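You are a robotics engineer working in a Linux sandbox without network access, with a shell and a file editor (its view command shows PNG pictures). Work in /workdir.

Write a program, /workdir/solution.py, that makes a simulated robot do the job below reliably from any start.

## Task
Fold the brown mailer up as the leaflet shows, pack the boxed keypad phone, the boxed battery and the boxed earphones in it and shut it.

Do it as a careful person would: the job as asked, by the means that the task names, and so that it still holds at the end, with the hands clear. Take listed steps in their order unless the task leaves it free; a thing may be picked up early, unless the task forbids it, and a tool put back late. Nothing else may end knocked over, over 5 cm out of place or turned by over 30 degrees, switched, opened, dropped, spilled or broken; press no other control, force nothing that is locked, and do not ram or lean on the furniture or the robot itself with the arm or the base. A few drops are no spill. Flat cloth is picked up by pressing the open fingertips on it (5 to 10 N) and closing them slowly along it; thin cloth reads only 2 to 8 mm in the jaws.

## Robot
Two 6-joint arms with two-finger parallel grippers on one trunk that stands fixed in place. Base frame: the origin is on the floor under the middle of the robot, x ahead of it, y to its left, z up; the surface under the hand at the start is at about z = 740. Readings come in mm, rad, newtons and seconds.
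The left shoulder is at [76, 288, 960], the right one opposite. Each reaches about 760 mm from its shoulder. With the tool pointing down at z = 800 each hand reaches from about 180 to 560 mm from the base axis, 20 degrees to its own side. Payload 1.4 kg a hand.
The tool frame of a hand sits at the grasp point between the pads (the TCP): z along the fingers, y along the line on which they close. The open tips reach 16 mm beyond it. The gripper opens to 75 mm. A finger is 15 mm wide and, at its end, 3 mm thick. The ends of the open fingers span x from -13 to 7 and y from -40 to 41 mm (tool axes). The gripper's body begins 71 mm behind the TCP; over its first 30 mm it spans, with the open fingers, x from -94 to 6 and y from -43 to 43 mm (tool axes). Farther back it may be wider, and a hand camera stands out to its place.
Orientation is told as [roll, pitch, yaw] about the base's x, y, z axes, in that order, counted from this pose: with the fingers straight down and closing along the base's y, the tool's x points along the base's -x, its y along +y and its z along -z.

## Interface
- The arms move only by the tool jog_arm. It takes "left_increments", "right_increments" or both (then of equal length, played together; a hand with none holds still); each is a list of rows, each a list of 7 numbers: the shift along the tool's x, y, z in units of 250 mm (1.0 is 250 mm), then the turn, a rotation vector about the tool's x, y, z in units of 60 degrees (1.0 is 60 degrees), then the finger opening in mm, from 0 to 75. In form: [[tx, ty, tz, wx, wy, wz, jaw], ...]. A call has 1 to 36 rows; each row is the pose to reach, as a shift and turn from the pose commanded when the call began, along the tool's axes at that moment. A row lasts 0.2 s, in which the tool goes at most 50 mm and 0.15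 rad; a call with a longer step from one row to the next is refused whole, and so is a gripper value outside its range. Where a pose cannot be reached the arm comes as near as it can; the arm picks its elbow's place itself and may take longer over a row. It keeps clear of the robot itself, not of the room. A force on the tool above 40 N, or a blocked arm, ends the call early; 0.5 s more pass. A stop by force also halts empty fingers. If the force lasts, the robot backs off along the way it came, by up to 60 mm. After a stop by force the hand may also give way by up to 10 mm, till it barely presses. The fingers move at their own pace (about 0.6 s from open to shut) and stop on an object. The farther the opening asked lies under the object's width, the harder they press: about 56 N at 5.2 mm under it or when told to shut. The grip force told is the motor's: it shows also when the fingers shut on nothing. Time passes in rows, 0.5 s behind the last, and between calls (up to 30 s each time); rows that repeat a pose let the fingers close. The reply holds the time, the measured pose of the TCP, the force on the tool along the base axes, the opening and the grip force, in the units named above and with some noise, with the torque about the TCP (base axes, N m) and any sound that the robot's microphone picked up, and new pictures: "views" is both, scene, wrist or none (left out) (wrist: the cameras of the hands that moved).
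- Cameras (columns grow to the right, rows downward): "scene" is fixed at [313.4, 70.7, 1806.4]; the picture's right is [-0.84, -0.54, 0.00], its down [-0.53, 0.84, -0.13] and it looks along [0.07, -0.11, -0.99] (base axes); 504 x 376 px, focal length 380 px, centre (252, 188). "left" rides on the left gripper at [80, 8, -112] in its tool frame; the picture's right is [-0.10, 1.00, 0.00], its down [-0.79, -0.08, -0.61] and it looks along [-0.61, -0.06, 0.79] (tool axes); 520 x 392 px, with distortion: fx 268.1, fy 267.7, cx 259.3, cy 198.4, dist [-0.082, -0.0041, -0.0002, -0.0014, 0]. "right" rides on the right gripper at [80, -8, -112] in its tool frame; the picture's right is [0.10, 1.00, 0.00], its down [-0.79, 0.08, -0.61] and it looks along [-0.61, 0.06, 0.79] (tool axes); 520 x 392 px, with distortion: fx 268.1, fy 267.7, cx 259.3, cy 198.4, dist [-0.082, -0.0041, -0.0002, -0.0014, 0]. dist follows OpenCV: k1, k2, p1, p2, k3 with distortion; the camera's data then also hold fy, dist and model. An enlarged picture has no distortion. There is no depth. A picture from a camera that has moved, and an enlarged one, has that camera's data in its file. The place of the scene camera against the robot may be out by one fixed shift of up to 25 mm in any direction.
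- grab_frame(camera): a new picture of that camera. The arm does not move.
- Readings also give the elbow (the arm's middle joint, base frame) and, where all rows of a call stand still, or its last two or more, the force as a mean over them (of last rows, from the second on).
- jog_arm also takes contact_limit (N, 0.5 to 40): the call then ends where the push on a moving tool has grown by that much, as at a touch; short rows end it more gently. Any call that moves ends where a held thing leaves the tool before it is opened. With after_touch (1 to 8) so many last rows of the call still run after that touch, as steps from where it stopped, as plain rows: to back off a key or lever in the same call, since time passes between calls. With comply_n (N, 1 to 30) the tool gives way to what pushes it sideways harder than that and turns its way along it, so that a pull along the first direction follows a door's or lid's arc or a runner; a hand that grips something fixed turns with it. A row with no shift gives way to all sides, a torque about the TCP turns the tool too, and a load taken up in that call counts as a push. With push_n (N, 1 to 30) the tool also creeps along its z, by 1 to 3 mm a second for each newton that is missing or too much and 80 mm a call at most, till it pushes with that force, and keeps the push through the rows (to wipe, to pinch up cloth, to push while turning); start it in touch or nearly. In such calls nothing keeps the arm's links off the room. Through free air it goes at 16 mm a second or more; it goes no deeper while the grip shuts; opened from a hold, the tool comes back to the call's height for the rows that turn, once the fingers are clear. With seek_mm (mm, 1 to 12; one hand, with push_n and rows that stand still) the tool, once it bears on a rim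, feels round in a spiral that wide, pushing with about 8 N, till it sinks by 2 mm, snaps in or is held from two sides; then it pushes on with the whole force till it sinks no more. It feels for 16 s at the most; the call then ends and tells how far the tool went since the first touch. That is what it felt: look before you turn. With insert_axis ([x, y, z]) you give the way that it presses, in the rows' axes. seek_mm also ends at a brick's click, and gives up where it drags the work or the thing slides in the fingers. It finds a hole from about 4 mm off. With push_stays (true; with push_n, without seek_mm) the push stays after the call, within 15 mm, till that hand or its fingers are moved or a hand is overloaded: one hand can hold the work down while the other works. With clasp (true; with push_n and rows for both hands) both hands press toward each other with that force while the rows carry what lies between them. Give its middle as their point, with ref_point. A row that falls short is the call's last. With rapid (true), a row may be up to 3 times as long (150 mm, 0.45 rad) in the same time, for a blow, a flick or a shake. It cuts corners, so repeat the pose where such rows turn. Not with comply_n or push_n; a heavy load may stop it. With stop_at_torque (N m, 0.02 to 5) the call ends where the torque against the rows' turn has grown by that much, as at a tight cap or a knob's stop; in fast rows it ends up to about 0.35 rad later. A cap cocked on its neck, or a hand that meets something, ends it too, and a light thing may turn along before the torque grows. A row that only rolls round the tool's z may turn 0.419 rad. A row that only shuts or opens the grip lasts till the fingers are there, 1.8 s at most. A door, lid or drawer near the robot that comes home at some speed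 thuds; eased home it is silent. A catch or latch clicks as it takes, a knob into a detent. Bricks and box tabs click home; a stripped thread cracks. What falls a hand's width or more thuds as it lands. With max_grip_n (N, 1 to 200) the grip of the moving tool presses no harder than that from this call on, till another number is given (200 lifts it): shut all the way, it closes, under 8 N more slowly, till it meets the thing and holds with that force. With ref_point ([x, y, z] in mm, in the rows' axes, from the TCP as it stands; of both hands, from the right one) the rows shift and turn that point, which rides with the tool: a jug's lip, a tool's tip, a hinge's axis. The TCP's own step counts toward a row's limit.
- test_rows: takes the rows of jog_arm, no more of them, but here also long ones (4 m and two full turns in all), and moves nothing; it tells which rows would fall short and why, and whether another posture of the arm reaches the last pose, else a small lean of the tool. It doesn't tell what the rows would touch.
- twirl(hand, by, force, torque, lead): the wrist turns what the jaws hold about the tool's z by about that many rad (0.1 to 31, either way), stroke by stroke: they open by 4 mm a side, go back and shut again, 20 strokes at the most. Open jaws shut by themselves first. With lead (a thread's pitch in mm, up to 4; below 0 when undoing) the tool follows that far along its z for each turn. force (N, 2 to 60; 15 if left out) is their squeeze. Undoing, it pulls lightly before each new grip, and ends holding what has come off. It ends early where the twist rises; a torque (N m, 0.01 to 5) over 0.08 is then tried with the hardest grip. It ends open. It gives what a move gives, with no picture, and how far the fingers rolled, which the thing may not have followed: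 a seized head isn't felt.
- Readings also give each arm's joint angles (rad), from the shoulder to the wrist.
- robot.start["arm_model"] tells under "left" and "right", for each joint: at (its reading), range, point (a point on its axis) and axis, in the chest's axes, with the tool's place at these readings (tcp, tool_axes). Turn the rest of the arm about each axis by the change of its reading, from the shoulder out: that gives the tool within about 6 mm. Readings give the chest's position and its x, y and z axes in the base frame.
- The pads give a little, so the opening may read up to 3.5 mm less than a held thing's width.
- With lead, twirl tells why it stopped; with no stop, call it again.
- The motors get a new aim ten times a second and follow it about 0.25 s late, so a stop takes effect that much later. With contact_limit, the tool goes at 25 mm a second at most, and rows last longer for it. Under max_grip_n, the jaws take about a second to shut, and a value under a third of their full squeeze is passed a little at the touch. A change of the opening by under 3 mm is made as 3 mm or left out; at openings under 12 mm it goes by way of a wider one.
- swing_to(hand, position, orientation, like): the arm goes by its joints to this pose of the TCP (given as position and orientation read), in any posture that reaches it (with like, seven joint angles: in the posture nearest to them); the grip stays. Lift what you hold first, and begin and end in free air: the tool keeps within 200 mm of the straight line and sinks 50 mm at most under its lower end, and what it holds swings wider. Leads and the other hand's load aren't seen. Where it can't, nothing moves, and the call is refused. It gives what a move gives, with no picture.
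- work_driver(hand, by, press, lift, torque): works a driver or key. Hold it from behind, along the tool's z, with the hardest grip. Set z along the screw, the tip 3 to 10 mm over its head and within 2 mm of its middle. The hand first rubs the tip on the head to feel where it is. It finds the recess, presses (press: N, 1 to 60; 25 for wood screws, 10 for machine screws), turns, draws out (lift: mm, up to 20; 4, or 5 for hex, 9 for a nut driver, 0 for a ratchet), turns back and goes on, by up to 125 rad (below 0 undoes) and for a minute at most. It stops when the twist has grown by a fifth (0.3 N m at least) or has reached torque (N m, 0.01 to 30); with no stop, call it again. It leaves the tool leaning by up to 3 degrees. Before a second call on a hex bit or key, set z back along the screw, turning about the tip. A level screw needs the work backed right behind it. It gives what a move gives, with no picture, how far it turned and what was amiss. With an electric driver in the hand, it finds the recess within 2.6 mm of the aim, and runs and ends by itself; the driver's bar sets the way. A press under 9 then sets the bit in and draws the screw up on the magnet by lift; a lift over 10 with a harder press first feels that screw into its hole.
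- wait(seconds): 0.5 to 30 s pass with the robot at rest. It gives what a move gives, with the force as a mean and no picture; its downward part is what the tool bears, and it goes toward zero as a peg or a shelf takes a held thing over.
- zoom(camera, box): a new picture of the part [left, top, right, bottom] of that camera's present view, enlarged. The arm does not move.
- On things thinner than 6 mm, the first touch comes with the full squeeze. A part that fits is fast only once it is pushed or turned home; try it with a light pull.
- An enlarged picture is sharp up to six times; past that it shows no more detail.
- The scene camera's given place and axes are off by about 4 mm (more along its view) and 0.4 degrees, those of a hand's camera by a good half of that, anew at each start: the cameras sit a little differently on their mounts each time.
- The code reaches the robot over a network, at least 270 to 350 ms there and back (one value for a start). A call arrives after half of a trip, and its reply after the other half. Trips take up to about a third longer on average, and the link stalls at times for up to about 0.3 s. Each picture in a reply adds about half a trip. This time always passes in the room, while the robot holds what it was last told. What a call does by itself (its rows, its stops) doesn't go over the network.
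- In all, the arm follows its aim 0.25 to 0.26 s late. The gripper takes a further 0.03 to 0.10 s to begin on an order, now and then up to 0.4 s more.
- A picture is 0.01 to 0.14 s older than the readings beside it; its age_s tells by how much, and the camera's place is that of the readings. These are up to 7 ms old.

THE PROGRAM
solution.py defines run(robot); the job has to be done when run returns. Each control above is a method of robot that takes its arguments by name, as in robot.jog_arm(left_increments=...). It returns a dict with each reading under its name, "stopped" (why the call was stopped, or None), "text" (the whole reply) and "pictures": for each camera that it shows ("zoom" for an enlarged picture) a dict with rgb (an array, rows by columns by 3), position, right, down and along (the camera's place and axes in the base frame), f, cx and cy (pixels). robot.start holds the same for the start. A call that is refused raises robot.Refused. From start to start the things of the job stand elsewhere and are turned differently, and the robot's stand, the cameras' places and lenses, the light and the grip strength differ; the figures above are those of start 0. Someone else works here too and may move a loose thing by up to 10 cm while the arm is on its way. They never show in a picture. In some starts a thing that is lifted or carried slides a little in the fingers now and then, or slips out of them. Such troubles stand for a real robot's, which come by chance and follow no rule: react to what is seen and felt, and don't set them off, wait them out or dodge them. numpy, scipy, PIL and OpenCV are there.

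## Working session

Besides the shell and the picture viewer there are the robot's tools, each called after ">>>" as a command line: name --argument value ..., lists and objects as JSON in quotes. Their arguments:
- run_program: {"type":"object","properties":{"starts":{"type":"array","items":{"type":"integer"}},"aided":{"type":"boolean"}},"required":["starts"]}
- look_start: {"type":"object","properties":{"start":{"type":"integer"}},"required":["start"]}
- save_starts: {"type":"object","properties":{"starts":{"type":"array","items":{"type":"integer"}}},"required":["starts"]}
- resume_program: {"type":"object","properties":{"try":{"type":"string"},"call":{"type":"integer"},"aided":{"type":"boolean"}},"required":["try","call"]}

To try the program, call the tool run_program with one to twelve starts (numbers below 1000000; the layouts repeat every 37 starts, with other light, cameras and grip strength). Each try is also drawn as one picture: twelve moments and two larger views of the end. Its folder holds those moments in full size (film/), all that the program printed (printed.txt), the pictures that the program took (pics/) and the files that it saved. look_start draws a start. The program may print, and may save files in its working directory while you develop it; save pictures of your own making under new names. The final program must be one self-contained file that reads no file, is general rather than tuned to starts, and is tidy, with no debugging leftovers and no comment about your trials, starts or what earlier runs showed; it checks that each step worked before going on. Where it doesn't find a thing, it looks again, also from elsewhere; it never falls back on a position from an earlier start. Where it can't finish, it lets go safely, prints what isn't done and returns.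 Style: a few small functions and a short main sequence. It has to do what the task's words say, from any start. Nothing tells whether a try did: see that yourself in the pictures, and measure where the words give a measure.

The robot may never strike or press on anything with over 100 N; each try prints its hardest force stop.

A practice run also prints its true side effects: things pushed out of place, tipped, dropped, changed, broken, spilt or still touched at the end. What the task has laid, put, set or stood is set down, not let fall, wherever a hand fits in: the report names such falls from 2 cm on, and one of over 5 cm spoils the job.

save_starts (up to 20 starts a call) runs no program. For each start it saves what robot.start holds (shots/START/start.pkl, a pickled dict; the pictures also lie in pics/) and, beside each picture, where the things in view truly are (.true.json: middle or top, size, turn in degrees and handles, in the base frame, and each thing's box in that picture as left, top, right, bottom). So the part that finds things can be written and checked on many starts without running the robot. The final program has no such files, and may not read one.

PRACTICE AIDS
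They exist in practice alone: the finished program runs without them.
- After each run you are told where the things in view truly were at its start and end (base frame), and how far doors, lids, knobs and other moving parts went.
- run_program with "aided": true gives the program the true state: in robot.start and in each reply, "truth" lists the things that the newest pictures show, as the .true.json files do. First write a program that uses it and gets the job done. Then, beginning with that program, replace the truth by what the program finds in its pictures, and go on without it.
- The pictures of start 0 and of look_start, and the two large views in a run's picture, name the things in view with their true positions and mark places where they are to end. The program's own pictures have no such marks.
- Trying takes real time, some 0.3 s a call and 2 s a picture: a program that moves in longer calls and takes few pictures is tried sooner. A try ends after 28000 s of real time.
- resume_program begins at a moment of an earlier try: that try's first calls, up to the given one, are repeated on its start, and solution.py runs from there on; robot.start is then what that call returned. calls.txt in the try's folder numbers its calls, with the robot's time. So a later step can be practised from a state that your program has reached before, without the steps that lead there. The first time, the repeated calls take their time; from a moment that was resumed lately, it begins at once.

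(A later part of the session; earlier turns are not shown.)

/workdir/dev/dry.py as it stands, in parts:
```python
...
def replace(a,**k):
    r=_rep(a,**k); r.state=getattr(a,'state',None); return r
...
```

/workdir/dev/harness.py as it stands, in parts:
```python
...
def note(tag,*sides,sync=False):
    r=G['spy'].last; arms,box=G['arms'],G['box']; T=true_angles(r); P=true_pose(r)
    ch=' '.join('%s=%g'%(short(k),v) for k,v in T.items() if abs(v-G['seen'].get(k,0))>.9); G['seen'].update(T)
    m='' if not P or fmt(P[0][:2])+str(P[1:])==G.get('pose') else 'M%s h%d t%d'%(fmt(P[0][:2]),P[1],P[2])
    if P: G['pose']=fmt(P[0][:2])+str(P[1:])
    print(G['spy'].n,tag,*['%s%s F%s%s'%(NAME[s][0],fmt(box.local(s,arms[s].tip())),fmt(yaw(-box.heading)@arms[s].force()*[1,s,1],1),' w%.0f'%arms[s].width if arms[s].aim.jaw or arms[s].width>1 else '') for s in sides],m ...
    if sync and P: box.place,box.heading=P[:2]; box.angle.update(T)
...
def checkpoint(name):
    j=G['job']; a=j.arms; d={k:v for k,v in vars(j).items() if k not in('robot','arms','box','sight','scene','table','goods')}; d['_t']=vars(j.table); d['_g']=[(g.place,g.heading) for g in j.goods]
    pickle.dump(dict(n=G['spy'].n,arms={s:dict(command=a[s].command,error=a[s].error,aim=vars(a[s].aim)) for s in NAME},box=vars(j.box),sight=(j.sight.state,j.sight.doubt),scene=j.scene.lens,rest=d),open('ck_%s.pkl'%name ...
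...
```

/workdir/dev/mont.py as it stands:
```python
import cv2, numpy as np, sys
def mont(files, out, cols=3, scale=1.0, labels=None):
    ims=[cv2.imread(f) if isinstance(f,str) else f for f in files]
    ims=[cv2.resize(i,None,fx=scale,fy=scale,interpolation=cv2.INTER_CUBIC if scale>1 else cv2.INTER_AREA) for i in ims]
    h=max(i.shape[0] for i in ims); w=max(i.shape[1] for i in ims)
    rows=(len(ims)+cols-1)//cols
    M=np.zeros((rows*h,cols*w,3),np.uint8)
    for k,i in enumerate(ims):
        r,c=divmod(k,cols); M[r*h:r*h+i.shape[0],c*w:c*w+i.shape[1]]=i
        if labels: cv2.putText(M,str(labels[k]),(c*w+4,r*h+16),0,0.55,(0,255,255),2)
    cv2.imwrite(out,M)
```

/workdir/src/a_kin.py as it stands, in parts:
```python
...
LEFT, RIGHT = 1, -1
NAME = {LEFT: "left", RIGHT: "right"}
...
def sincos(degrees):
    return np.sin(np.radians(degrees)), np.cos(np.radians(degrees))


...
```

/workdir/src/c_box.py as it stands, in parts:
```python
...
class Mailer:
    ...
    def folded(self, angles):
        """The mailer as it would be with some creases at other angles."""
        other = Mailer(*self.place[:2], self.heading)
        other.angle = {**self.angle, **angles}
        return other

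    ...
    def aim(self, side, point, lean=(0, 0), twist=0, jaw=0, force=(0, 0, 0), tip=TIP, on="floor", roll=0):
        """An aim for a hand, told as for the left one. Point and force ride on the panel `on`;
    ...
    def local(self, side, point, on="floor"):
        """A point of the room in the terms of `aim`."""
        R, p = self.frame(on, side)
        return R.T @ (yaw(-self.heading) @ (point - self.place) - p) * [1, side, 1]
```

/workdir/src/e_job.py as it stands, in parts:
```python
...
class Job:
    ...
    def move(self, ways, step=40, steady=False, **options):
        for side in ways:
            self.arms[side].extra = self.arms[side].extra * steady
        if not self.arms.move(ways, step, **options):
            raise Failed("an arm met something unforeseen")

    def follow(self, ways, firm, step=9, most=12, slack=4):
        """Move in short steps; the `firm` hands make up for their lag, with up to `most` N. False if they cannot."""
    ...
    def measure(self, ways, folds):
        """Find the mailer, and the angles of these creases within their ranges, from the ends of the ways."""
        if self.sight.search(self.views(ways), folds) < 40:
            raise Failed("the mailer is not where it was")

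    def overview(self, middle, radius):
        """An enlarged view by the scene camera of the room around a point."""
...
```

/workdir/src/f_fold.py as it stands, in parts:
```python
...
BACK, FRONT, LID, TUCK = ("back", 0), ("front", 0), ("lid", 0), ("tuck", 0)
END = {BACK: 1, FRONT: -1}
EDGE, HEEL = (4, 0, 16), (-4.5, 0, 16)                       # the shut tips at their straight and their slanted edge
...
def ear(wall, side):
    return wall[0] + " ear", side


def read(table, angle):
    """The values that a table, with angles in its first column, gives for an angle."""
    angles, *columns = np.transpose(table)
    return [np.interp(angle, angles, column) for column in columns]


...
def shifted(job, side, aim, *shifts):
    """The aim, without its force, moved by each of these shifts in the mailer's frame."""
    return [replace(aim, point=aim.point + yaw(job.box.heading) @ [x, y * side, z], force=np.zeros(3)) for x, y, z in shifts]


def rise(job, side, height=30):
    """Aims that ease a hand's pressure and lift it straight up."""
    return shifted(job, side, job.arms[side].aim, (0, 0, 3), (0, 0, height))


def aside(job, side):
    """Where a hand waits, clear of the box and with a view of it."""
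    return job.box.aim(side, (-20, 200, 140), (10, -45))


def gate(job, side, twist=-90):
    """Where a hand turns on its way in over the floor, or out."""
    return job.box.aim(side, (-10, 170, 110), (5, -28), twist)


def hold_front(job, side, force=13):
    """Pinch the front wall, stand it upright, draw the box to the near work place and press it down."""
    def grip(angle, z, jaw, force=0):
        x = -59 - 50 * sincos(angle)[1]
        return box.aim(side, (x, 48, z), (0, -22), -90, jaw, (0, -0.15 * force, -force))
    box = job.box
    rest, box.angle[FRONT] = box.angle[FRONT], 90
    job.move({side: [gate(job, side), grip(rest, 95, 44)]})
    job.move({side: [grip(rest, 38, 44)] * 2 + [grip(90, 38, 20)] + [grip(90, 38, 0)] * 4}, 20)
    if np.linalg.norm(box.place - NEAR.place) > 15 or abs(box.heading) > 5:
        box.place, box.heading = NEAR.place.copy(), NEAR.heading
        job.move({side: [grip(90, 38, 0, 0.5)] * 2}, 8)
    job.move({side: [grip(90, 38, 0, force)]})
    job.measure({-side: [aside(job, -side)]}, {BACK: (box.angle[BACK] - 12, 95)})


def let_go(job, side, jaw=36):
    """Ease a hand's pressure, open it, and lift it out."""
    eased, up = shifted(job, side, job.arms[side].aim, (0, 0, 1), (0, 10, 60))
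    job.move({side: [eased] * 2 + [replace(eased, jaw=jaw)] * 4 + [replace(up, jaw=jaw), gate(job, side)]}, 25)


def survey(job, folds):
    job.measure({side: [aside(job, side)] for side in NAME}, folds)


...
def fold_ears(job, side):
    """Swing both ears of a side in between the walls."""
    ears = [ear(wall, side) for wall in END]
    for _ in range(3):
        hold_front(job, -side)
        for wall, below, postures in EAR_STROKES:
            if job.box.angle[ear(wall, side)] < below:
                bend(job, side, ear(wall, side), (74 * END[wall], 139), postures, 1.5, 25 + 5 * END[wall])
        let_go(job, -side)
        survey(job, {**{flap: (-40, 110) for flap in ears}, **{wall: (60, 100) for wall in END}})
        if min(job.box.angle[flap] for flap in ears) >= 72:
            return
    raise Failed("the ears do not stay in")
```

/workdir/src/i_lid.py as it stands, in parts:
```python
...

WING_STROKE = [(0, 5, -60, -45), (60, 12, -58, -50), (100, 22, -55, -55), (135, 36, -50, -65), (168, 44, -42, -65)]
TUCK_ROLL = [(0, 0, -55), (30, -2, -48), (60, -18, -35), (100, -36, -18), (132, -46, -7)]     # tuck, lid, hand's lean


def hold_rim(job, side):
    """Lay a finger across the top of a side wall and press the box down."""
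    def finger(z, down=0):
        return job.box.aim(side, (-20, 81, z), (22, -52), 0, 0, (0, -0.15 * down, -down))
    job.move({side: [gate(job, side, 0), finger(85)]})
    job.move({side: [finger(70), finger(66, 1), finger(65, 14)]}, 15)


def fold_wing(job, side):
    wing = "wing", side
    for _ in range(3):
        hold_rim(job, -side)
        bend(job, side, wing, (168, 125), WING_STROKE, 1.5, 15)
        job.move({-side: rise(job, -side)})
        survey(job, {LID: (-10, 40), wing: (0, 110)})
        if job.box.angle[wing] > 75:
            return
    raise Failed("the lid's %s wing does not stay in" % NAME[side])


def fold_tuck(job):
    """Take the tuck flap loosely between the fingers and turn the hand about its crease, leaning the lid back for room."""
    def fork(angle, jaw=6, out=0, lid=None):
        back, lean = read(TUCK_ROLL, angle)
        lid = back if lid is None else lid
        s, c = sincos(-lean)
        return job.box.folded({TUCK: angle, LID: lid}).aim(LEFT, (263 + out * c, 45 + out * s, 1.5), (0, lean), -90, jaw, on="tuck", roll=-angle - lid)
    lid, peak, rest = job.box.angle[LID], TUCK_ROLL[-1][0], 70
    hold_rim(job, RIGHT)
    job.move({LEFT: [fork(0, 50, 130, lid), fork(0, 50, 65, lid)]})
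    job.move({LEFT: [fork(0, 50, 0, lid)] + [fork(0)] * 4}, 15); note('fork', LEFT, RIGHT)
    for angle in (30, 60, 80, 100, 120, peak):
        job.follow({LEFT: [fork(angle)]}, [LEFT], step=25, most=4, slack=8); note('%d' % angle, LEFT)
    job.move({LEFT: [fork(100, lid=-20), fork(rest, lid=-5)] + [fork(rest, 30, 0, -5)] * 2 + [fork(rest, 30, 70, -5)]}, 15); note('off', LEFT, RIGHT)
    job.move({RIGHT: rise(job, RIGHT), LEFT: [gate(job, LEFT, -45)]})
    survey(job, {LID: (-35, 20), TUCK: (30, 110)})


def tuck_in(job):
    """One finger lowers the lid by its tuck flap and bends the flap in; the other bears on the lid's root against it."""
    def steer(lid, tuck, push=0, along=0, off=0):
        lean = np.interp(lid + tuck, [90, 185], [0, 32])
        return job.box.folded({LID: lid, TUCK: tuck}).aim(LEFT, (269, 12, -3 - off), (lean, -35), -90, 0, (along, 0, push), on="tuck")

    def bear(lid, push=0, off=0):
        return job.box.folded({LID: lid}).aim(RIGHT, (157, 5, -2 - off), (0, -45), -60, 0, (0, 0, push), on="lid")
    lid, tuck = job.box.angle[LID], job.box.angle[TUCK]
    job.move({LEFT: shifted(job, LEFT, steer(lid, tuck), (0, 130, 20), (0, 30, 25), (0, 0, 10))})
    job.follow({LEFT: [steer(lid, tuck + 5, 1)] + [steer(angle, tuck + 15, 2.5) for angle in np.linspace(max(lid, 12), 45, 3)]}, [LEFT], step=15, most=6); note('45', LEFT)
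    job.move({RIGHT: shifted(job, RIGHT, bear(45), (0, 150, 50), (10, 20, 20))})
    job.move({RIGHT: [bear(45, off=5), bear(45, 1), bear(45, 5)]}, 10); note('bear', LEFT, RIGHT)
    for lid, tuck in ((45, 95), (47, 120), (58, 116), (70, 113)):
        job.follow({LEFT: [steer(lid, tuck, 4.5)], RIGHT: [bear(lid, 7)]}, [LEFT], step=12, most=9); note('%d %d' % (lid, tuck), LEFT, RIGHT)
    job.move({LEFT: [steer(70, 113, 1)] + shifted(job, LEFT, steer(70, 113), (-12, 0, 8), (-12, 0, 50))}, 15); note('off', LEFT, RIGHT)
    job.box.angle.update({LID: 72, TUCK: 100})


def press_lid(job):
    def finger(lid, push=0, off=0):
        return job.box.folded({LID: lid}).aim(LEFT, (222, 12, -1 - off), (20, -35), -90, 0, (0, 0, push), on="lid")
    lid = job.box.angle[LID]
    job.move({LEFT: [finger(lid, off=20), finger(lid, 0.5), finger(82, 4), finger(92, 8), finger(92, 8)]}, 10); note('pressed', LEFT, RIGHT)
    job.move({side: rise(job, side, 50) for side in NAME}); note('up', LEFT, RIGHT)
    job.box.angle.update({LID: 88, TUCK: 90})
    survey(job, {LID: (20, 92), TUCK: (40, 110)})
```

```bash
cd /workdir && python - <<'E'
p='src/f_fold.py'; s=open(p).read()
s=s.replace('''def gate(job''','''def above(job, side):
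    """Where a hand sees the raised lid against the table."""
    return job.box.aim(side, (-30, 150, 265), (15, -15))


def gate(job''')
s=s.replace('''def survey(job, folds):
    job.measure({side: [aside(job, side)] for side in NAME}, folds)''','''def survey(job, folds, lookout=aside):
    job.measure({side: [lookout(job, side)] for side in NAME}, folds)''')
s=s.replace('def hold_front(job, side, force=13):','def hold_front(job, side, height=38):')
s=s.replace("grip(rest, 38, 44)","grip(rest, height, 44)").replace("grip(90, 38, ","grip(90, height, ").replace("grip(90, height, 0, force)","grip(90, height, 0, 13)")
open(p,'w').write(s)
p='src/i_lid.py'; s=open(p).read()
a=s.index('def hold_rim'); b=s.index('def fold_wing'); s=s[:a]+s[b:]
s=s.replace("hold_rim(job, -side)","hold_front(job, -side, OVER_GOODS)").replace("hold_rim(job, RIGHT)","hold_front(job, RIGHT, OVER_GOODS)")
s=s.replace("job.move({-side: rise(job, -side)})","let_go(job, -side)").replace("job.move({RIGHT: rise(job, RIGHT), LEFT: [gate(job, LEFT, -45)]})","job.move({LEFT: [above(job, LEFT)]})\n    let_go(job, RIGHT)")
s=s.replace("wing: (0, 110)})","wing: (0, 95)}, above)").replace("TUCK: (30, 110)})","TUCK: (0, 100)}, above)").replace("TUCK: (40, 110)})","TUCK: (40, 110)}, above)")
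s=s.replace("WING_STROKE =","OVER_GOODS = 48\nWING_STROKE =")
open(p,'w').write(s)
E
cat > dev/x20.py <<'E'
def main(job):
    for side in NAME: fold_wing(job,side)
    checkpoint('wings')
    fold_tuck(job); checkpoint('creased')
    tuck_in(job); press_lid(job)
    job.overview(job.box.place,200)
def PRE(job):
    job.box.angle.update({BACK:88,FRONT:89,LID:1,**{ear(w,s):89 for w in END for s in NAME},**{(n,s):a for n,a in (('outer',90),('rim',81),('inner',98)) for s in NAME}}); job.arms.state=dict(job.box.angle); job.move({s:[aside(job,s)] for s in NAME})
RESUME=('054_start30','packed')
E
./dry x20 at=428,-10,0; ./mk x20
```

```text
hold_front:66 r.tip-fro=-6@3
hold_front:70 r.tip-fro=-6@0
bend:229 l.tip-wL=-9@0
bend:230 l.tip-wL=-5@0
let_go:77 r.tip-fro=-7@0
hold_front:66 l.tip-fro=-7@3
hold_front:70 l.tip-fro=-7@0
bend:229 r.tip-wR=-9@0
bend:230 r.tip-wR=-5@0
let_go:77 l.tip-fro=-7@0
hold_front:66 r.tip-fro=-7@3
hold_front:70 r.tip-fro=-7@0
fold_tuck:31 l m0.08[0:q4+0]
fold_tuck:34 gap-25[6,15]@5
fold_tuck:35 gap-28[7,7]@0
let_go:77 r.tip-fro=-7@0
rows 432 aims 139
```

```bash
cd /workdir && python - <<'E'
p='src/i_lid.py'; s=open(p).read()
a=s.index('def fold_tuck'); b=s.index('def tuck_in')
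s=s[:a]+'''def fold_tuck(job):
    """Take the tuck flap loosely between the fingers and turn the hand about its crease; the other holds a side wall down."""
    def fork(angle, jaw=6, out=0, push=0, lid=None):
        back, lean = read(TUCK_ROLL, angle)
        lid = back if lid is None else lid
        s, c = sincos(-lean)
        return job.box.folded({TUCK: angle, LID: lid}).aim(LEFT, (263 + out * c, 45 + out * s, 1.5), (0, lean), -90, jaw,
                                                           (0, 0, push), on="tuck", roll=-angle - lid)

    def rim(z, down=0):
        return job.box.aim(RIGHT, (-20, 81, z), (22, -52), 0, 0, (0, -0.15 * down, -down))
    lid, rest = job.box.angle[LID], 55
    job.move({LEFT: [fork(0, 50, 130, lid=lid), fork(0, 50, 65, lid=lid)], RIGHT: [gate(job, RIGHT, 0), rim(85)]})
    job.move({LEFT: [fork(0, 50, lid=lid)] + [fork(0)] * 4, RIGHT: [rim(70), rim(66, 1), rim(65, 14)]}, 15); note('fork', LEFT, RIGHT)
    for angle in (30, 60, 85, TUCK_ROLL[-1][0]):
        job.follow({LEFT: [fork(angle, push=angle / 25)]}, [LEFT], step=25, most=8, slack=6); note('%d' % angle, LEFT)
    job.move({LEFT: [fork(80), fork(rest, lid=0)] + [fork(rest, 30, lid=0)] * 2 + [fork(rest, 30, 70, lid=0)]}, 15); note('off', LEFT, RIGHT)
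    job.move({RIGHT: rise(job, RIGHT)})
    survey(job, {LID: (-25, 25), TUCK: (0, 100)}, above)


'''+s[b:]
s=s.replace("(60, -18, -35), (100, -36, -18), (132, -46, -7)]","(60, -6, -35), (108, -20, -10)]")
open(p,'w').write(s)
E
./dry x20 at=428,-10,0 | grep -v "tip-"; ./mk x20
```

```text
fold_tuck:34 l m0.08[0:q4+0]
fold_tuck:37 l m0.19[0:far+3]
rows 377 aims 119
```

>>> resume_program --try "054_start30" --call 445 --aided true

```text
start 30: the program ran to its end; ended at 1098 s after 117 calls; force stops 0; side effects: none; picture: runs/055_start30/film.png
truly, at the start (base frame, mm): brown mailer middle [409.0, -78.0, 741.0], turned -84.0 degrees; boxed keypad phone middle [569.0, 327.0, 749.0], turned 131.0 degrees; brown mailer inside top [413.0, -78.0, 743.0], turned -84.0 degrees; boxed battery middle [599.0, -274.0, 748.0], turned 30.0 degrees; boxed earphones middle [608.0, -383.0, 748.0], turned -61.0 degrees; brown mailer left front ear middle [308.0, 34.0, 741.0], turned to -0.0 degrees (shut 90.0, open 0.0); brown mailer left outer wall middle [396.0, 51.0, 741.0], turned to -0.0 degrees (shut 90.0, open 0.0); brown mailer left wall top middle [393.0, 86.0, 741.0], turned to 0.0 degrees (shut 90.0, open 0.0); brown mailer left inner wall middle [390.0, 120.0, 741.0], turned to 0.0 degrees (shut 90.0, open 0.0); brown mailer front wall middle [319.0, -87.0, 741.0], turned to 0.0 degrees (shut 90.0, open 0.0); brown mailer left back ear middle [486.0, 51.0, 741.0], turned to 0.0 degrees (shut 90.0, open 0.0); brown mailer back wall middle [499.0, -70.0, 741.0], turned to -0.0 degrees (shut 90.0, open 0.0); brown mailer right front ear middle [332.0, -208.0, 741.0], turned to -0.0 degrees (shut 90.0, open 0.0); brown mailer right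 outer wall middle [421.0, -208.0, 741.0], turned to -0.0 degrees (shut 90.0, open 0.0); brown mailer left lid wing middle [577.0, 49.0, 741.0], turned to 0.0 degrees (shut 90.0, open 0.0); brown mailer right inner wall middle [428.0, -277.0, 741.0], turned to 0.0 degrees (shut 90.0, open 0.0)
truly, at the end (base frame, mm): brown mailer middle [422.0, -9.0, 741.0], turned -107.0 degrees; boxed keypad phone middle [436.0, -4.0, 752.0], turned 72.0 degrees; brown mailer inside top [426.0, -10.0, 743.0], turned -107.0 degrees; boxed battery middle [430.0, 23.0, 770.0], turned -16.0 degrees; boxed earphones middle [405.0, -38.0, 770.0], turned -16.0 degrees; brown mailer right lid wing middle [414.0, -101.0, 852.0], turned to 82.6 degrees (shut 90.0, open 0.0); brown mailer tuck flap middle [418.0, -8.0, 913.0], turned to 71.6 degrees (shut 90.0, open 0.0); brown mailer left lid wing middle [467.0, 70.0, 852.0], turned to 85.9 degrees (shut 90.0, open 0.0); brown mailer lid middle [462.0, -22.0, 859.0], turned to 19.1 degrees (shut 90.0, open 0.0); brown mailer right wall top middle [393.0, -100.0, 804.0], turned to 92.6 degrees (shut 90.0, open 0.0); brown mailer left wall top middle [450.0, 82.0, 805.0], turned to 80.7 degrees (shut 90.0, open 0.0); brown mailer right outer wall middle [392.0, -103.0, 773.0], turned to 89.6 degrees (shut 90.0, open 0.0); brown mailer right inner wall middle [394.0, -96.0, 773.0], turned to 86.7 degrees (shut 90.0, open 0.0); brown mailer left front ear middle [419.0, 91.0, 772.0], turned to 89.5 degrees (shut 90.0, open 0.0); brown mailer left inner wall middle [449.0, 78.0, 775.0], turned to 98.5 degrees (shut 90.0, open 0.0); brown mailer left outer wall middle [451.0, 85.0, 773.0], turned to 89.6 degrees (shut 90.0, open 0.0)
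truly, parts that move: brown mailer left front ear turns from 90 (shut) to 0 (open) degrees: -0 at the start, -0 to 89.5 on the way, 89.5 at the end; brown mailer left outer wall turns from 90 (shut) to 0 (open) degrees: -0 at the start, -0 to 89.6 on the way, 89.6 at the end; brown mailer left wall top turns from 90 (shut) to 0 (open) degrees: 0 at the start, 0 to 80.7 on the way, 80.7 at the end; brown mailer left inner wall turns from 90 (shut) to 0 (open) degrees: 0 at the start, 0 to 98.9 on the way, 98.5 at the end; brown mailer front wall turns from 90 (shut) to 0 (open) degrees: 0 at the start, 0 to 91.2 on the way, 89.6 at the end; brown mailer left back ear turns from 90 (shut) to 0 (open) degrees: 0 at the start, 0 to 0 on the way, 0 at the end; brown mailer back wall turns from 90 (shut) to 0 (open) degrees: -0 at the start, -0 to 91.2 on the way, 89.7 at the end; brown mailer right front ear turns from 90 (shut) to 0 (open) degrees: -0 at the start, -0 to 89.5 on the way, 89.5 at the end
449  see 213 (424.3 -7.0) -0.0 /(438 -13) -1 bac=90.3/89.4
451 at l(75 123 112) F(0.1 -0.4 -0.6) M(438 -13) h-1 t0 wL=1.2 feR=89.5 fro=89.5 rR=81 iR=98.2 oR=89.6 rL=80.5 oL=89.6 iL=98.8 bac=89.4
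467 peak l(44 51 109) F(2.4 -1.5 -1.0) M(437 -12) h0 t0 wL=156.3 lid=-3.3
468 off l(20 175 147) F(0.3 -0.3 -0.1)  wL=86 lid=-1.5 wR=1.1
470  see 486 (425.6 -8.8) 0.3 /(437 -12) 0 lid=-3.0/-1.5 wL=85.3/86.0
474  see 209 (424.6 -9.8) -0.3 /(438 -12) 0 bac=90.4/89.2
476 at r(73 122 105) F(0.3 0.3 0.5) M(438 -12) h0 t0 
494 peak r(46 53 108) F(1.7 -0.8 -0.1) M(437 -13) h0 t0 wR=155.8 lid=-3.3
495 off r(19 173 148) F(0.0 0.9 2.1)  wR=82.7 lid=-1.5
497  see 500 (426.1 -9.4) -0.3 /(437 -13) 0 lid=-2.8/-1.4 wR=81.7/82.7
== checkpoint wings 497 t=986
499 fork l(60 47 203) F(0.5 -0.6 -0.3) w6 r(-24 80 62) F(-0.4 -0.3 -11.7)  rR=90.2 iR=89.2 lid=-0.2
504 30 l(46 44 201) F(2.9 -2.0 -1.7) w7 M(438 -14) h-1 t0 tuc=13.5 lid=5
507 60 l(48 44 194) F(3.4 -1.5 -2.3) w6 M(440 -15) h-2 t0 tuc=44 lid=2.5
  STOP 509 stopped in row 1 (left hand): the held thing left the tool; the commanded pose is now the measured o
511 85 l(60 43 183) F(-0.3 0.1 -2.1) w6 M(451 -15) h-3 t0 tuc=61.6 lid=4.5
513 108 l(72 45 178) F(0.9 -0.2 -4.7) w6  tuc=86.9 lid=-0.3
514 off l(-7 85 227) F(-3.1 1.7 2.0) w30 r(-23 81 60) F(-0.2 -0.7 -11.2)  tuc=43.3 bac=90.9 lid=1.4
516  see 532 (439.2 -11.0) -2.2 /(451 -15) -3 lid=2.8/1.4 tuc=6.6/43.3
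== checkpoint creased 516 t=1026
529 45 l(-49 13 161) F(-0.7 0.2 -0.7)  tuc=54.8 lid=35.4 wL=86.9 wR=86.8
531 bear l(-58 16 160) F(0.5 -0.5 -1.2) r(36 10 82) F(-3.7 -0.2 -1.6) M(437 -13) h-6 t0 
544 45 95 l(-44 13 123) F(1.6 0.1 -1.0) r(35 10 80) F(-5.3 0.3 -2.5) M(435 -12) h-7 t0 tuc=118.8 lid=34.1 wR=86.1
549 47 120 l(-35 11 114) F(1.8 -0.3 -1.0) r(35 10 80) F(-5.1 0.2 -2.8)  tuc=134.3
553 58 116 l(-46 13 93) F(1.7 -0.9 -1.6) r(24 15 68) F(-3.2 -0.8 -2.4) M(419 -10) h-13 t0 lid=18.6 tuc=111.8 wR=82.7
557 70 113 l(-50 12 72) F(0.0 0.1 -0.2) r(26 15 67) F(-2.3 -1.4 -4.4) M(419 -9) h-13 t0 lid=20.2 tuc=92.4
558 off l(-65 12 116) F(-1.9 1.3 2.5) r(26 15 67) F(-2.3 -1.4 -4.4)  tuc=78.8 lid=21.2
559 pressed l(-65 28 40) F(0.6 -0.2 -4.5) r(26 15 67) F(-2.4 -1.3 -4.3)  lid=27.5 tuc=119.2
560 up l(-47 15 107) F(-0.4 0.1 1.4) r(29 10 114) F(-0.2 0.3 3.6) M(421 -11) h-15 t0 lid=12.6 tuc=78.4 bac=89.7
561  see 373 (413.0 -6.4) -16.8 /(422 -9) -17 lid=18.6/19.1 tuc=72.8/71.6
```

```bash
cd /workdir && ls runs/055_start30/pics | grep png | tr '\n' ' '; python - <<'E'
import sys,glob; sys.path.insert(0,'/workdir/dev')
from mont import mont
import cv2
f=sorted(glob.glob('/workdir/runs/055_start30/pics/*.png'))
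mont([cv2.imread(n) for n in f[-5:-1]],'/workdir/dev/a.png',2)
E
```

```text
512_left.png 534_left.png 534_right.png 538_right.png 562_left.png 562_right.png 582_left.png 582_right.png 628_left.png 628_right.png 629_zoom.png 
```

View /workdir/dev/a.png

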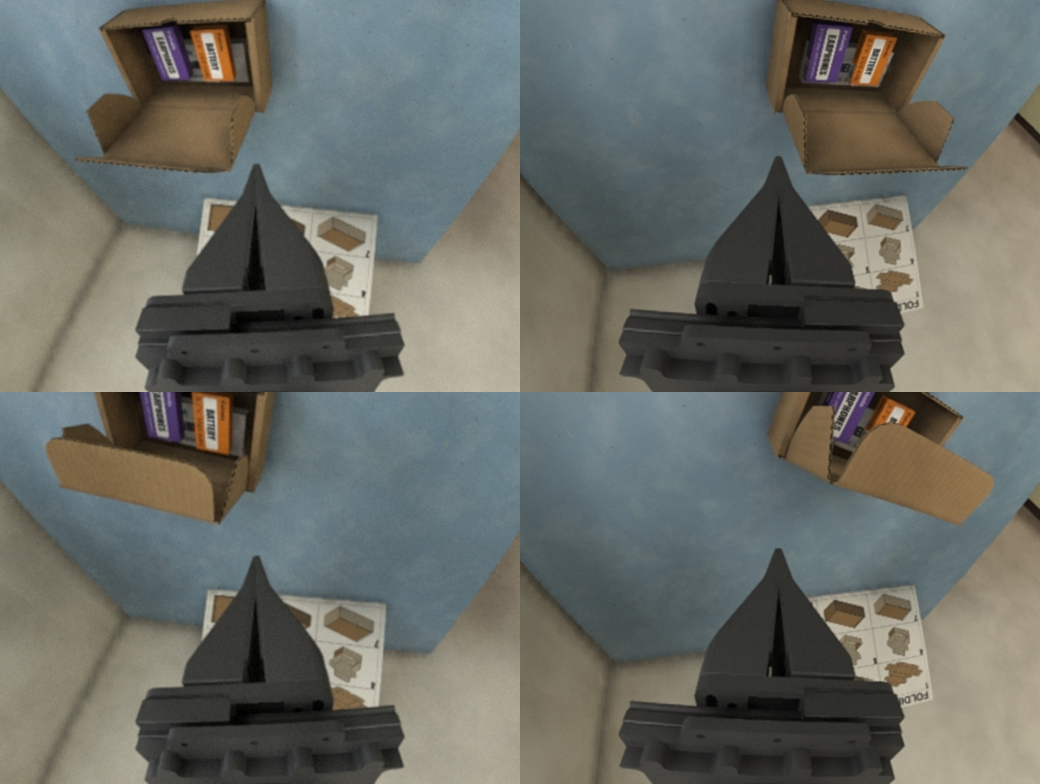

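```bash
cd /workdir && sed -i 's/(-30, 150, 265), (15, -15)/(-55, 150, 265), (15, -15)/' src/f_fold.py && python - <<'E'
p='src/i_lid.py'; s=open(p).read()
s=s.replace("    survey(job, {LID: (-25, 25), TUCK: (0, 100)}, above)","    job.box.angle[TUCK] = rest - 10\n    survey(job, {LID: (-25, 25), TUCK: (0, 100)}, above)")
a=s.index('def tuck_in')
s=s[:a]+'''CORNER = (192, 271)                                          # where the fingertips bear on the lid and on the tuck flap


def tuck_in(job):
    """Lower the lid by one fingertip on its tuck flap, pinch flap and lid together so that the flap
    passes inside the front wall, and press the lid home with the other fingertip."""
    def cage(lid, tuck, down=0, slack=0):
        box = job.box.folded({LID: lid, TUCK: tuck})
        rear, front = (box.local(LEFT, box.aim(LEFT, (x, 15, 0), on=panel[0]).point) for x, panel in zip(CORNER, (LID, TUCK)))
        x, _, z = rear - front
        jaw = min(np.hypot(x, z) + slack, 75)
        return box.aim(LEFT, front, (0, -25), -90, jaw, (0, 0, -down), (4, -jaw / 2, 16), roll=-max(np.degrees(np.arctan2(z, x)), -8))

    def press(lid, down):
        return job.box.folded({LID: lid}).aim(LEFT, (CORNER[0], 15, 0), (0, -25), -90, 70, (0, 0, down), (4, 35, 16), "lid", -8)
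    lid, tuck = job.box.angle[LID], job.box.angle[TUCK]
    job.move({LEFT: shifted(job, LEFT, cage(lid, tuck, 0, 75), (0, 100, 35), (0, 0, 25), (0, 0, 8))}, 25)
    job.follow({LEFT: [cage(angle, tuck + 15, 3, 75) for angle in np.linspace(max(lid, 10), 40, 3)]}, [LEFT], step=15, most=6); note('40', LEFT)
    for lid, tuck, slack in ((40, 75, 8), (41, 90, 4), (42, 103, 2), (43, 116, 0), (52, 116, 0), (61, 116, 0), (71, 116, 0)):
        job.follow({LEFT: [cage(lid, tuck, 2.5, slack)]}, [LEFT], step=12, most=6); note('%d %d' % (lid, tuck), LEFT)
    job.move({LEFT: [press(72, 3)]}, 10); note('open', LEFT)
    job.move({LEFT: [press(82, 5), press(92, 8), press(92, 8)]}, 8); note('pressed', LEFT)
    job.move({LEFT: rise(job, LEFT, 60)}); note('up', LEFT)
    job.box.angle.update({LID: 88, TUCK: 90})
    survey(job, {LID: (20, 92), TUCK: (40, 110)}, above)
'''
open(p,'w').write(s)
E
cat > dev/x20.py <<'E'
def main(job):
    job.box.angle[TUCK]=45; survey(job, {LID: (-25, 25), TUCK: (0, 100)}, above)
    tuck_in(job)
    job.overview(job.box.place,200)
def PRE(job):
    job.box.angle.update({BACK:88,FRONT:89,LID:1,TUCK:45,**{ear(w,s):89 for w in END for s in NAME},**{(n,s):a for n,a in (('outer',90),('rim',81),('inner',98),('wing',86)) for s in NAME}}); job.arms.state=dict(job.box.angle); job.move({s:[aside(job,s)] for s in NAME})
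RESUME=('055_start30','creased')
E
./dry x20 at=439,-10,-2 show=-15,-11,-8,-7; ./mk x20
```

```text
tuck_in:60 l m-1.24[1:far+0]
tuck_in:61 l m-0.93[0:far+0]
tuck_in:64 l.tip-tuc=-13@0
tuck_in:65 l.tip-tuc=-7@0
rows 79 aims 22
```

View /workdir/dev/a.png

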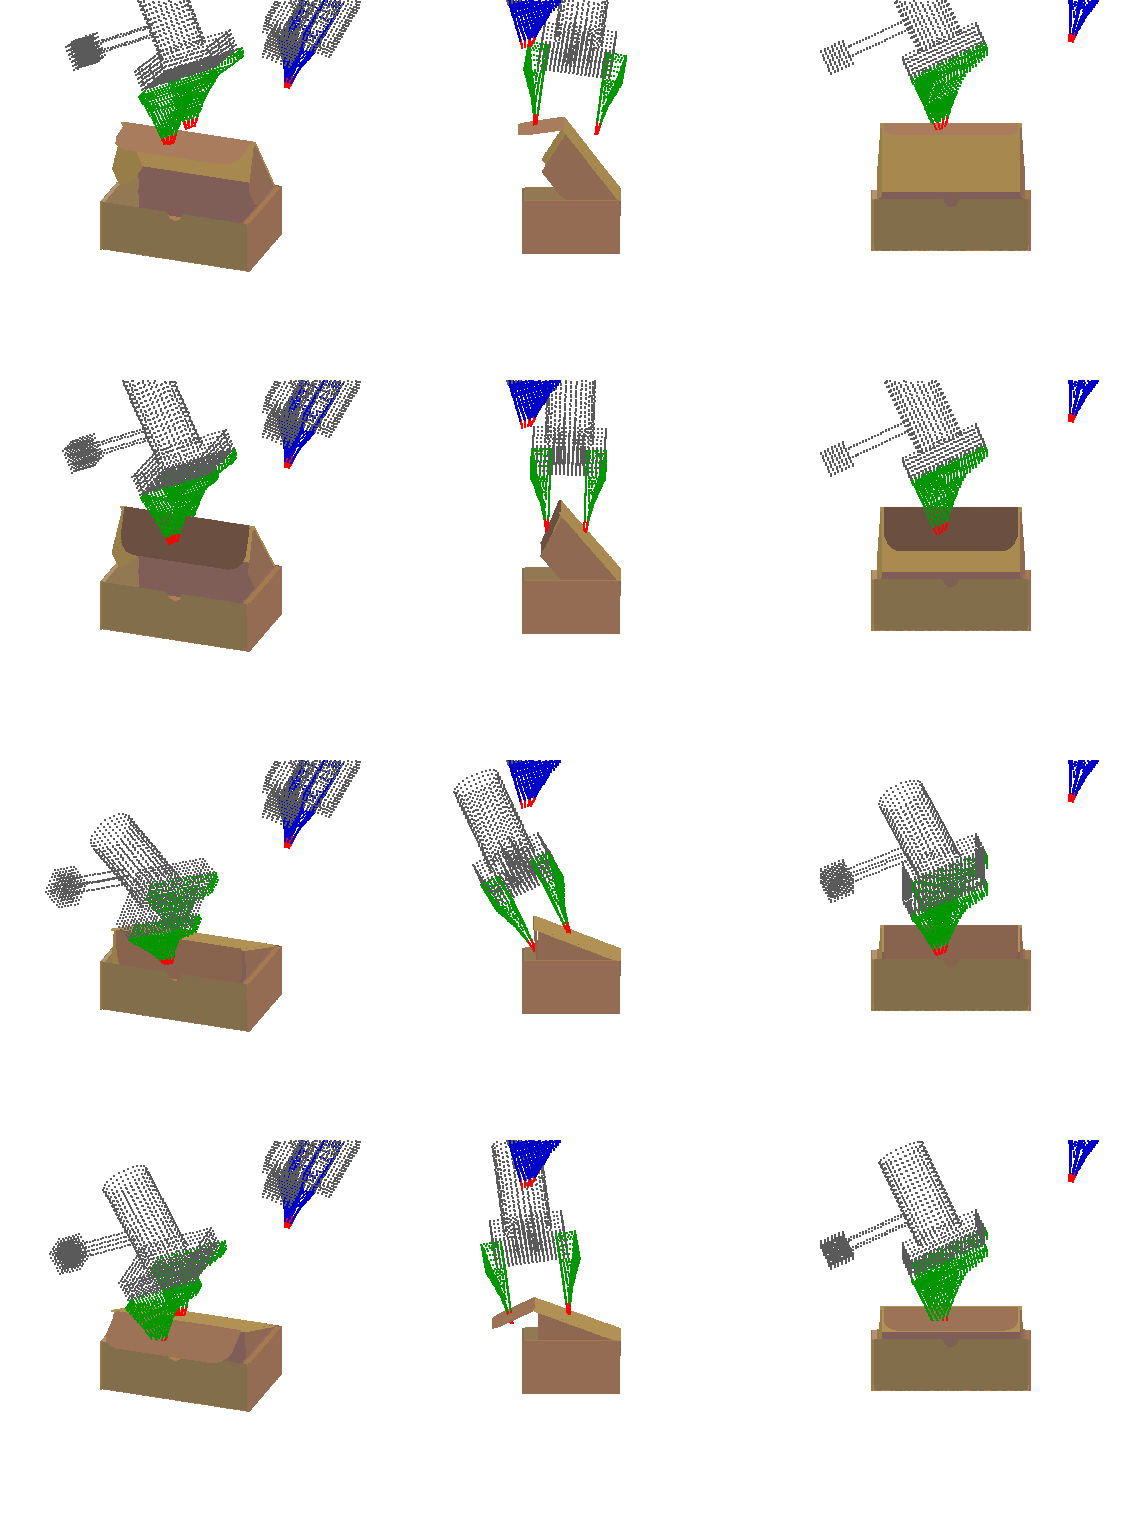

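```bash
cd /workdir && python - <<'E'
p='src/i_lid.py'; s=open(p).read()
s=s.replace('''        return box.aim(LEFT, front, (0, -25), -90, jaw, (0, 0, -down), (4, -jaw / 2, 16), roll=-max(np.degrees(np.arctan2(z, x)), -8))''',
'''        lean, roll = read([(0, -45, 22), (40, -35, -3), (60, -25, -3)], lid)
        return box.aim(LEFT, front, (0, lean), -90, jaw, (0, 0, -down), (4, -jaw / 2, 16), roll=-max(np.degrees(np.arctan2(z, x)), roll))''')
open(p,'w').write(s)
E
./dry x20 at=439,-10,-2; ./dry x20 at=445,-20,-6; ./mk x20
```

```text
tuck_in:65 l.tip-tuc=-13@0
tuck_in:66 l.tip-tuc=-7@0
rows 80 aims 22
tuck_in:65 l.tip-tuc=-13@0
tuck_in:66 l.tip-tuc=-7@0
rows 80 aims 22
```

>>> resume_program --try "055_start30" --call 516 --aided true

```text
start 30: the program ran to its end; ended at 1079 s after 32 calls; force stops 0; side effects: none; picture: runs/056_start30/film.png
truly, at the start (base frame, mm): brown mailer middle [409.0, -78.0, 741.0], turned -84.0 degrees; boxed keypad phone middle [569.0, 327.0, 749.0], turned 131.0 degrees; brown mailer inside top [413.0, -78.0, 743.0], turned -84.0 degrees; boxed battery middle [599.0, -274.0, 748.0], turned 30.0 degrees; boxed earphones middle [608.0, -383.0, 748.0], turned -61.0 degrees; brown mailer left front ear middle [308.0, 34.0, 741.0], turned to -0.0 degrees (shut 90.0, open 0.0); brown mailer left outer wall middle [396.0, 51.0, 741.0], turned to -0.0 degrees (shut 90.0, open 0.0); brown mailer left wall top middle [393.0, 86.0, 741.0], turned to 0.0 degrees (shut 90.0, open 0.0); brown mailer left inner wall middle [390.0, 120.0, 741.0], turned to 0.0 degrees (shut 90.0, open 0.0); brown mailer front wall middle [319.0, -87.0, 741.0], turned to 0.0 degrees (shut 90.0, open 0.0); brown mailer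 left back ear middle [486.0, 51.0, 741.0], turned to 0.0 degrees (shut 90.0, open 0.0); brown mailer back wall middle [499.0, -70.0, 741.0], turned to -0.0 degrees (shut 90.0, open 0.0); brown mailer right front ear middle [332.0, -208.0, 741.0], turned to -0.0 degrees (shut 90.0, open 0.0); brown mailer right outer wall middle [421.0, -208.0, 741.0], turned to -0.0 degrees (shut 90.0, open 0.0); brown mailer left lid wing middle [577.0, 49.0, 741.0], turned to 0.0 degrees (shut 90.0, open 0.0); brown mailer right inner wall middle [428.0, -277.0, 741.0], turned to 0.0 degrees (shut 90.0, open 0.0)
truly, at the end (base frame, mm): brown mailer middle [488.0, -14.0, 741.0], turned -93.0 degrees; boxed keypad phone middle [497.0, -5.0, 752.0], turned 87.0 degrees; boxed battery middle [481.0, 19.0, 770.0], turned -2.0 degrees; boxed earphones middle [475.0, -46.0, 770.0], turned -1.0 degrees; brown mailer tuck flap middle [425.0, -10.0, 870.0], turned to 37.6 degrees (shut 90.0, open 0.0); brown mailer right lid wing middle [481.0, -101.0, 819.0], turned to 88.2 degrees (shut 90.0, open 0.0); brown mailer left lid wing middle [491.0, 74.0, 819.0], turned to 88.2 degrees (shut 90.0, open 0.0); brown mailer right wall top middle [482.0, -109.0, 804.0], turned to 92.7 degrees (shut 90.0, open 0.0); brown mailer left wall top middle [493.0, 81.0, 805.0], turned to 80.7 degrees (shut 90.0, open 0.0); brown mailer lid middle [500.0, -14.0, 838.0], turned to 54.1 degrees (shut 90.0, open 0.0); brown mailer right outer wall middle [482.0, -112.0, 773.0], turned to 89.6 degrees (shut 90.0, open 0.0); brown mailer right inner wall middle [482.0, -105.0, 773.0], turned to 86.6 degrees (shut 90.0, open 0.0); brown mailer left outer wall middle [493.0, 85.0, 773.0], turned to 89.6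 degrees (shut 90.0, open 0.0); brown mailer left inner wall middle [493.0, 78.0, 775.0], turned to 98.6 degrees (shut 90.0, open 0.0); brown mailer front wall middle [429.0, -10.0, 773.0], turned to 90.3 degrees (shut 90.0, open 0.0); brown mailer back wall middle [546.0, -17.0, 773.0], turned to 90.3 degrees (shut 90.0, open 0.0)
truly, parts that move: brown mailer left front ear turns from 90 (shut) to 0 (open) degrees: -0 at the start, -0 to -0 on the way, -0 at the end; brown mailer left outer wall turns from 90 (shut) to 0 (open) degrees: -0 at the start, -0 to 89.6 on the way, 89.6 at the end; brown mailer left wall top turns from 90 (shut) to 0 (open) degrees: 0 at the start, 0 to 80.7 on the way, 80.7 at the end; brown mailer left inner wall turns from 90 (shut) to 0 (open) degrees: 0 at the start, 0 to 98.8 on the way, 98.6 at the end; brown mailer front wall turns from 90 (shut) to 0 (open) degrees: 0 at the start, 0 to 91.2 on the way, 90.3 at the end; brown mailer left back ear turns from 90 (shut) to 0 (open) degrees: 0 at the start, 0 to 0 on the way, 0 at the end; brown mailer back wall turns from 90 (shut) to 0 (open) degrees: -0 at the start, -0 to 91.2 on the way, 90.3 at the end; brown mailer right front ear turns from 90 (shut) to 0 (open) degrees: -0 at the start, -0 to -0 on the way, -0 at the end
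517  see 608 (438.7 -11.9) -2.4 /(451 -15) -3 lid=2.3/1.4 tuc=42.0/43.3
527 40 l(-51 16 148) F(-1.0 0.3 -1.3) w75 M(451 -15) h-3 t0 tuc=62.6 lid=38.5 wL=87.5 rL=80.6 wR=87.3 fro=90 iL=98.6 oL=89.6 bac=91.2 rR=92.8 iR=86.5
531 40 75 l(-49 14 138) F(1.6 -0.7 -1.9) w75 M(455 -17) h-2 t0 tuc=68.9 lid=41.7
532 41 90 l(-42 13 130) F(1.3 -0.0 -2.4) w62 M(466 -18) h-1 t0 tuc=70 lid=45.6
534 42 103 l(-40 13 120) F(1.3 0.0 -2.7) w54 M(471 -19) h-2 t0 lid=51.1
537 43 116 l(-34 16 115) F(1.1 0.2 0.1) w45 M(479 -18) h-4 t0 tuc=55.7 lid=59.2
539 52 116 l(-39 15 101) F(0.9 0.1 -0.4) w45  lid=65.5
541 61 116 l(-43 15 86) F(0.6 0.0 -0.3) w45  tuc=54.8 lid=72.2
543 71 116 l(-46 15 67) F(0.2 0.1 0.3) w45  tuc=52.3 lid=80.9
544 open l(-14 16 82) F(-0.8 0.0 -2.0) w70 M(474 -15) h-2 t0 tuc=43.3 lid=80
545 pressed l(-17 17 68) F(2.8 -1.5 -12.1) w70  tuc=29.8 lid=87.2
546 up l(-11 14 121) F(-0.4 0.1 0.9) w70  tuc=35.1 lid=59.2
547  see 597 (476.8 -8.9) -2.6 /(488 -14) -3 lid=54.5/54.1 tuc=36.7/37.6
```

```bash
cd /workdir && python - <<'E'
p='src/i_lid.py'; s=open(p).read()
s=s.replace("(x, 15, 0), on=","(x, -8, 0), on=").replace("(CORNER[0], 15, 0)","(CORNER[0], -8, 0)")
s=s.replace("[(0, -45, 22), (40, -35, -3), (60, -25, -3)]","[(0, -48, 25), (40, -38, -3), (60, -28, -3)]")
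s=s.replace('''    lid, tuck = job.box.angle[LID], job.box.angle[TUCK]
    job.move({LEFT: shifted(job, LEFT, cage''','''
    def stop(x, y, z, down=0):
        return job.box.aim(RIGHT, (x, y, z), (-3, -53), 0, 0, (0, -0.2 * down, -down), EDGE)
    lid, tuck = job.box.angle[LID], job.box.angle[TUCK]
    job.move({RIGHT: [stop(60, 170, 130), stop(85, 110, 40), stop(78, 15, 15)]})
    job.move({RIGHT: [stop(65, 12, 6), stop(65, 12, 2, 2), stop(65, 12, 2, 13)]}, 10); note('stop', RIGHT)
    job.move({LEFT: shifted(job, LEFT, cage''')
s=s.replace("cage(lid, tuck, 2.5, slack)]}, [LEFT], step=12, most=6); note('%d %d' % (lid, tuck), LEFT)","cage(lid, tuck, 3, slack, 2)]}, [LEFT], step=12, most=8); note('%d %d' % (lid, tuck), LEFT, RIGHT)")
s=s.replace("def cage(lid, tuck, down=0, slack=0):","def cage(lid, tuck, down=0, slack=0, push=0):").replace("-90, jaw, (0, 0, -down), (4, -jaw / 2, 16)","-90, jaw, (push, 0, -down), (4, -jaw / 2, 16)")
s=s.replace("job.move({LEFT: rise(job, LEFT, 60)})","job.move({LEFT: rise(job, LEFT, 60), RIGHT: [stop(66, 12, 4), stop(80, 15, 15), stop(85, 110, 40), stop(60, 170, 130)]})")
open(p,'w').write(s)
E
./dry x20 at=439,-10,-2 show=-17,-11; ./dry x20 at=445,-20,-6;./dry x20 at=430,0,6; ./mk x20
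```

```text
tuck_in:65 r dq0.17 r.body-bac=3@0 r.body-lid=3@0 r.body-beR=5@0 r.body-oR=4@0 r.body-wR=5@0
tuck_in:70 l.tip-tuc=-13@0
tuck_in:71 l.tip-tuc=-7@0
tuck_in:72 r.body-bac=4@0 r.body-lid=6@0 r.body-beR=6@0 r.body-oR=5@0
rows 103 aims 30
tuck_in:65 r dq0.17 r.body-bac=3@0 r.body-lid=3@0 r.body-beR=5@0 r.body-oR=4@0 r.body-wR=5@0
tuck_in:70 l.tip-tuc=-13@0
tuck_in:71 l.tip-tuc=-7@0
tuck_in:72 r.body-bac=4@0 r.body-lid=6@0 r.body-beR=6@0 r.body-oR=5@0
rows 103 aims 30
tuck_in:64 r m-0.20[1:far+0]
tuck_in:65 r m0.12[0:far+0] r dq0.17 r.body-bac=3@0 r.body-lid=3@0 r.body-beR=5@0 r.body-oR=4@0 r.body-wR=5@0
tuck_in:70 l.tip-tuc=-13@0
tuck_in:71 l.tip-tuc=-7@0
tuck_in:72 r m-0.20[2:far+0] r.body-bac=4@0 r.body-lid=6@0 r.body-beR=6@0 r.body-oR=5@0
measure:23 r m-0.03[0:q4+0]
rows 103 aims 30
```

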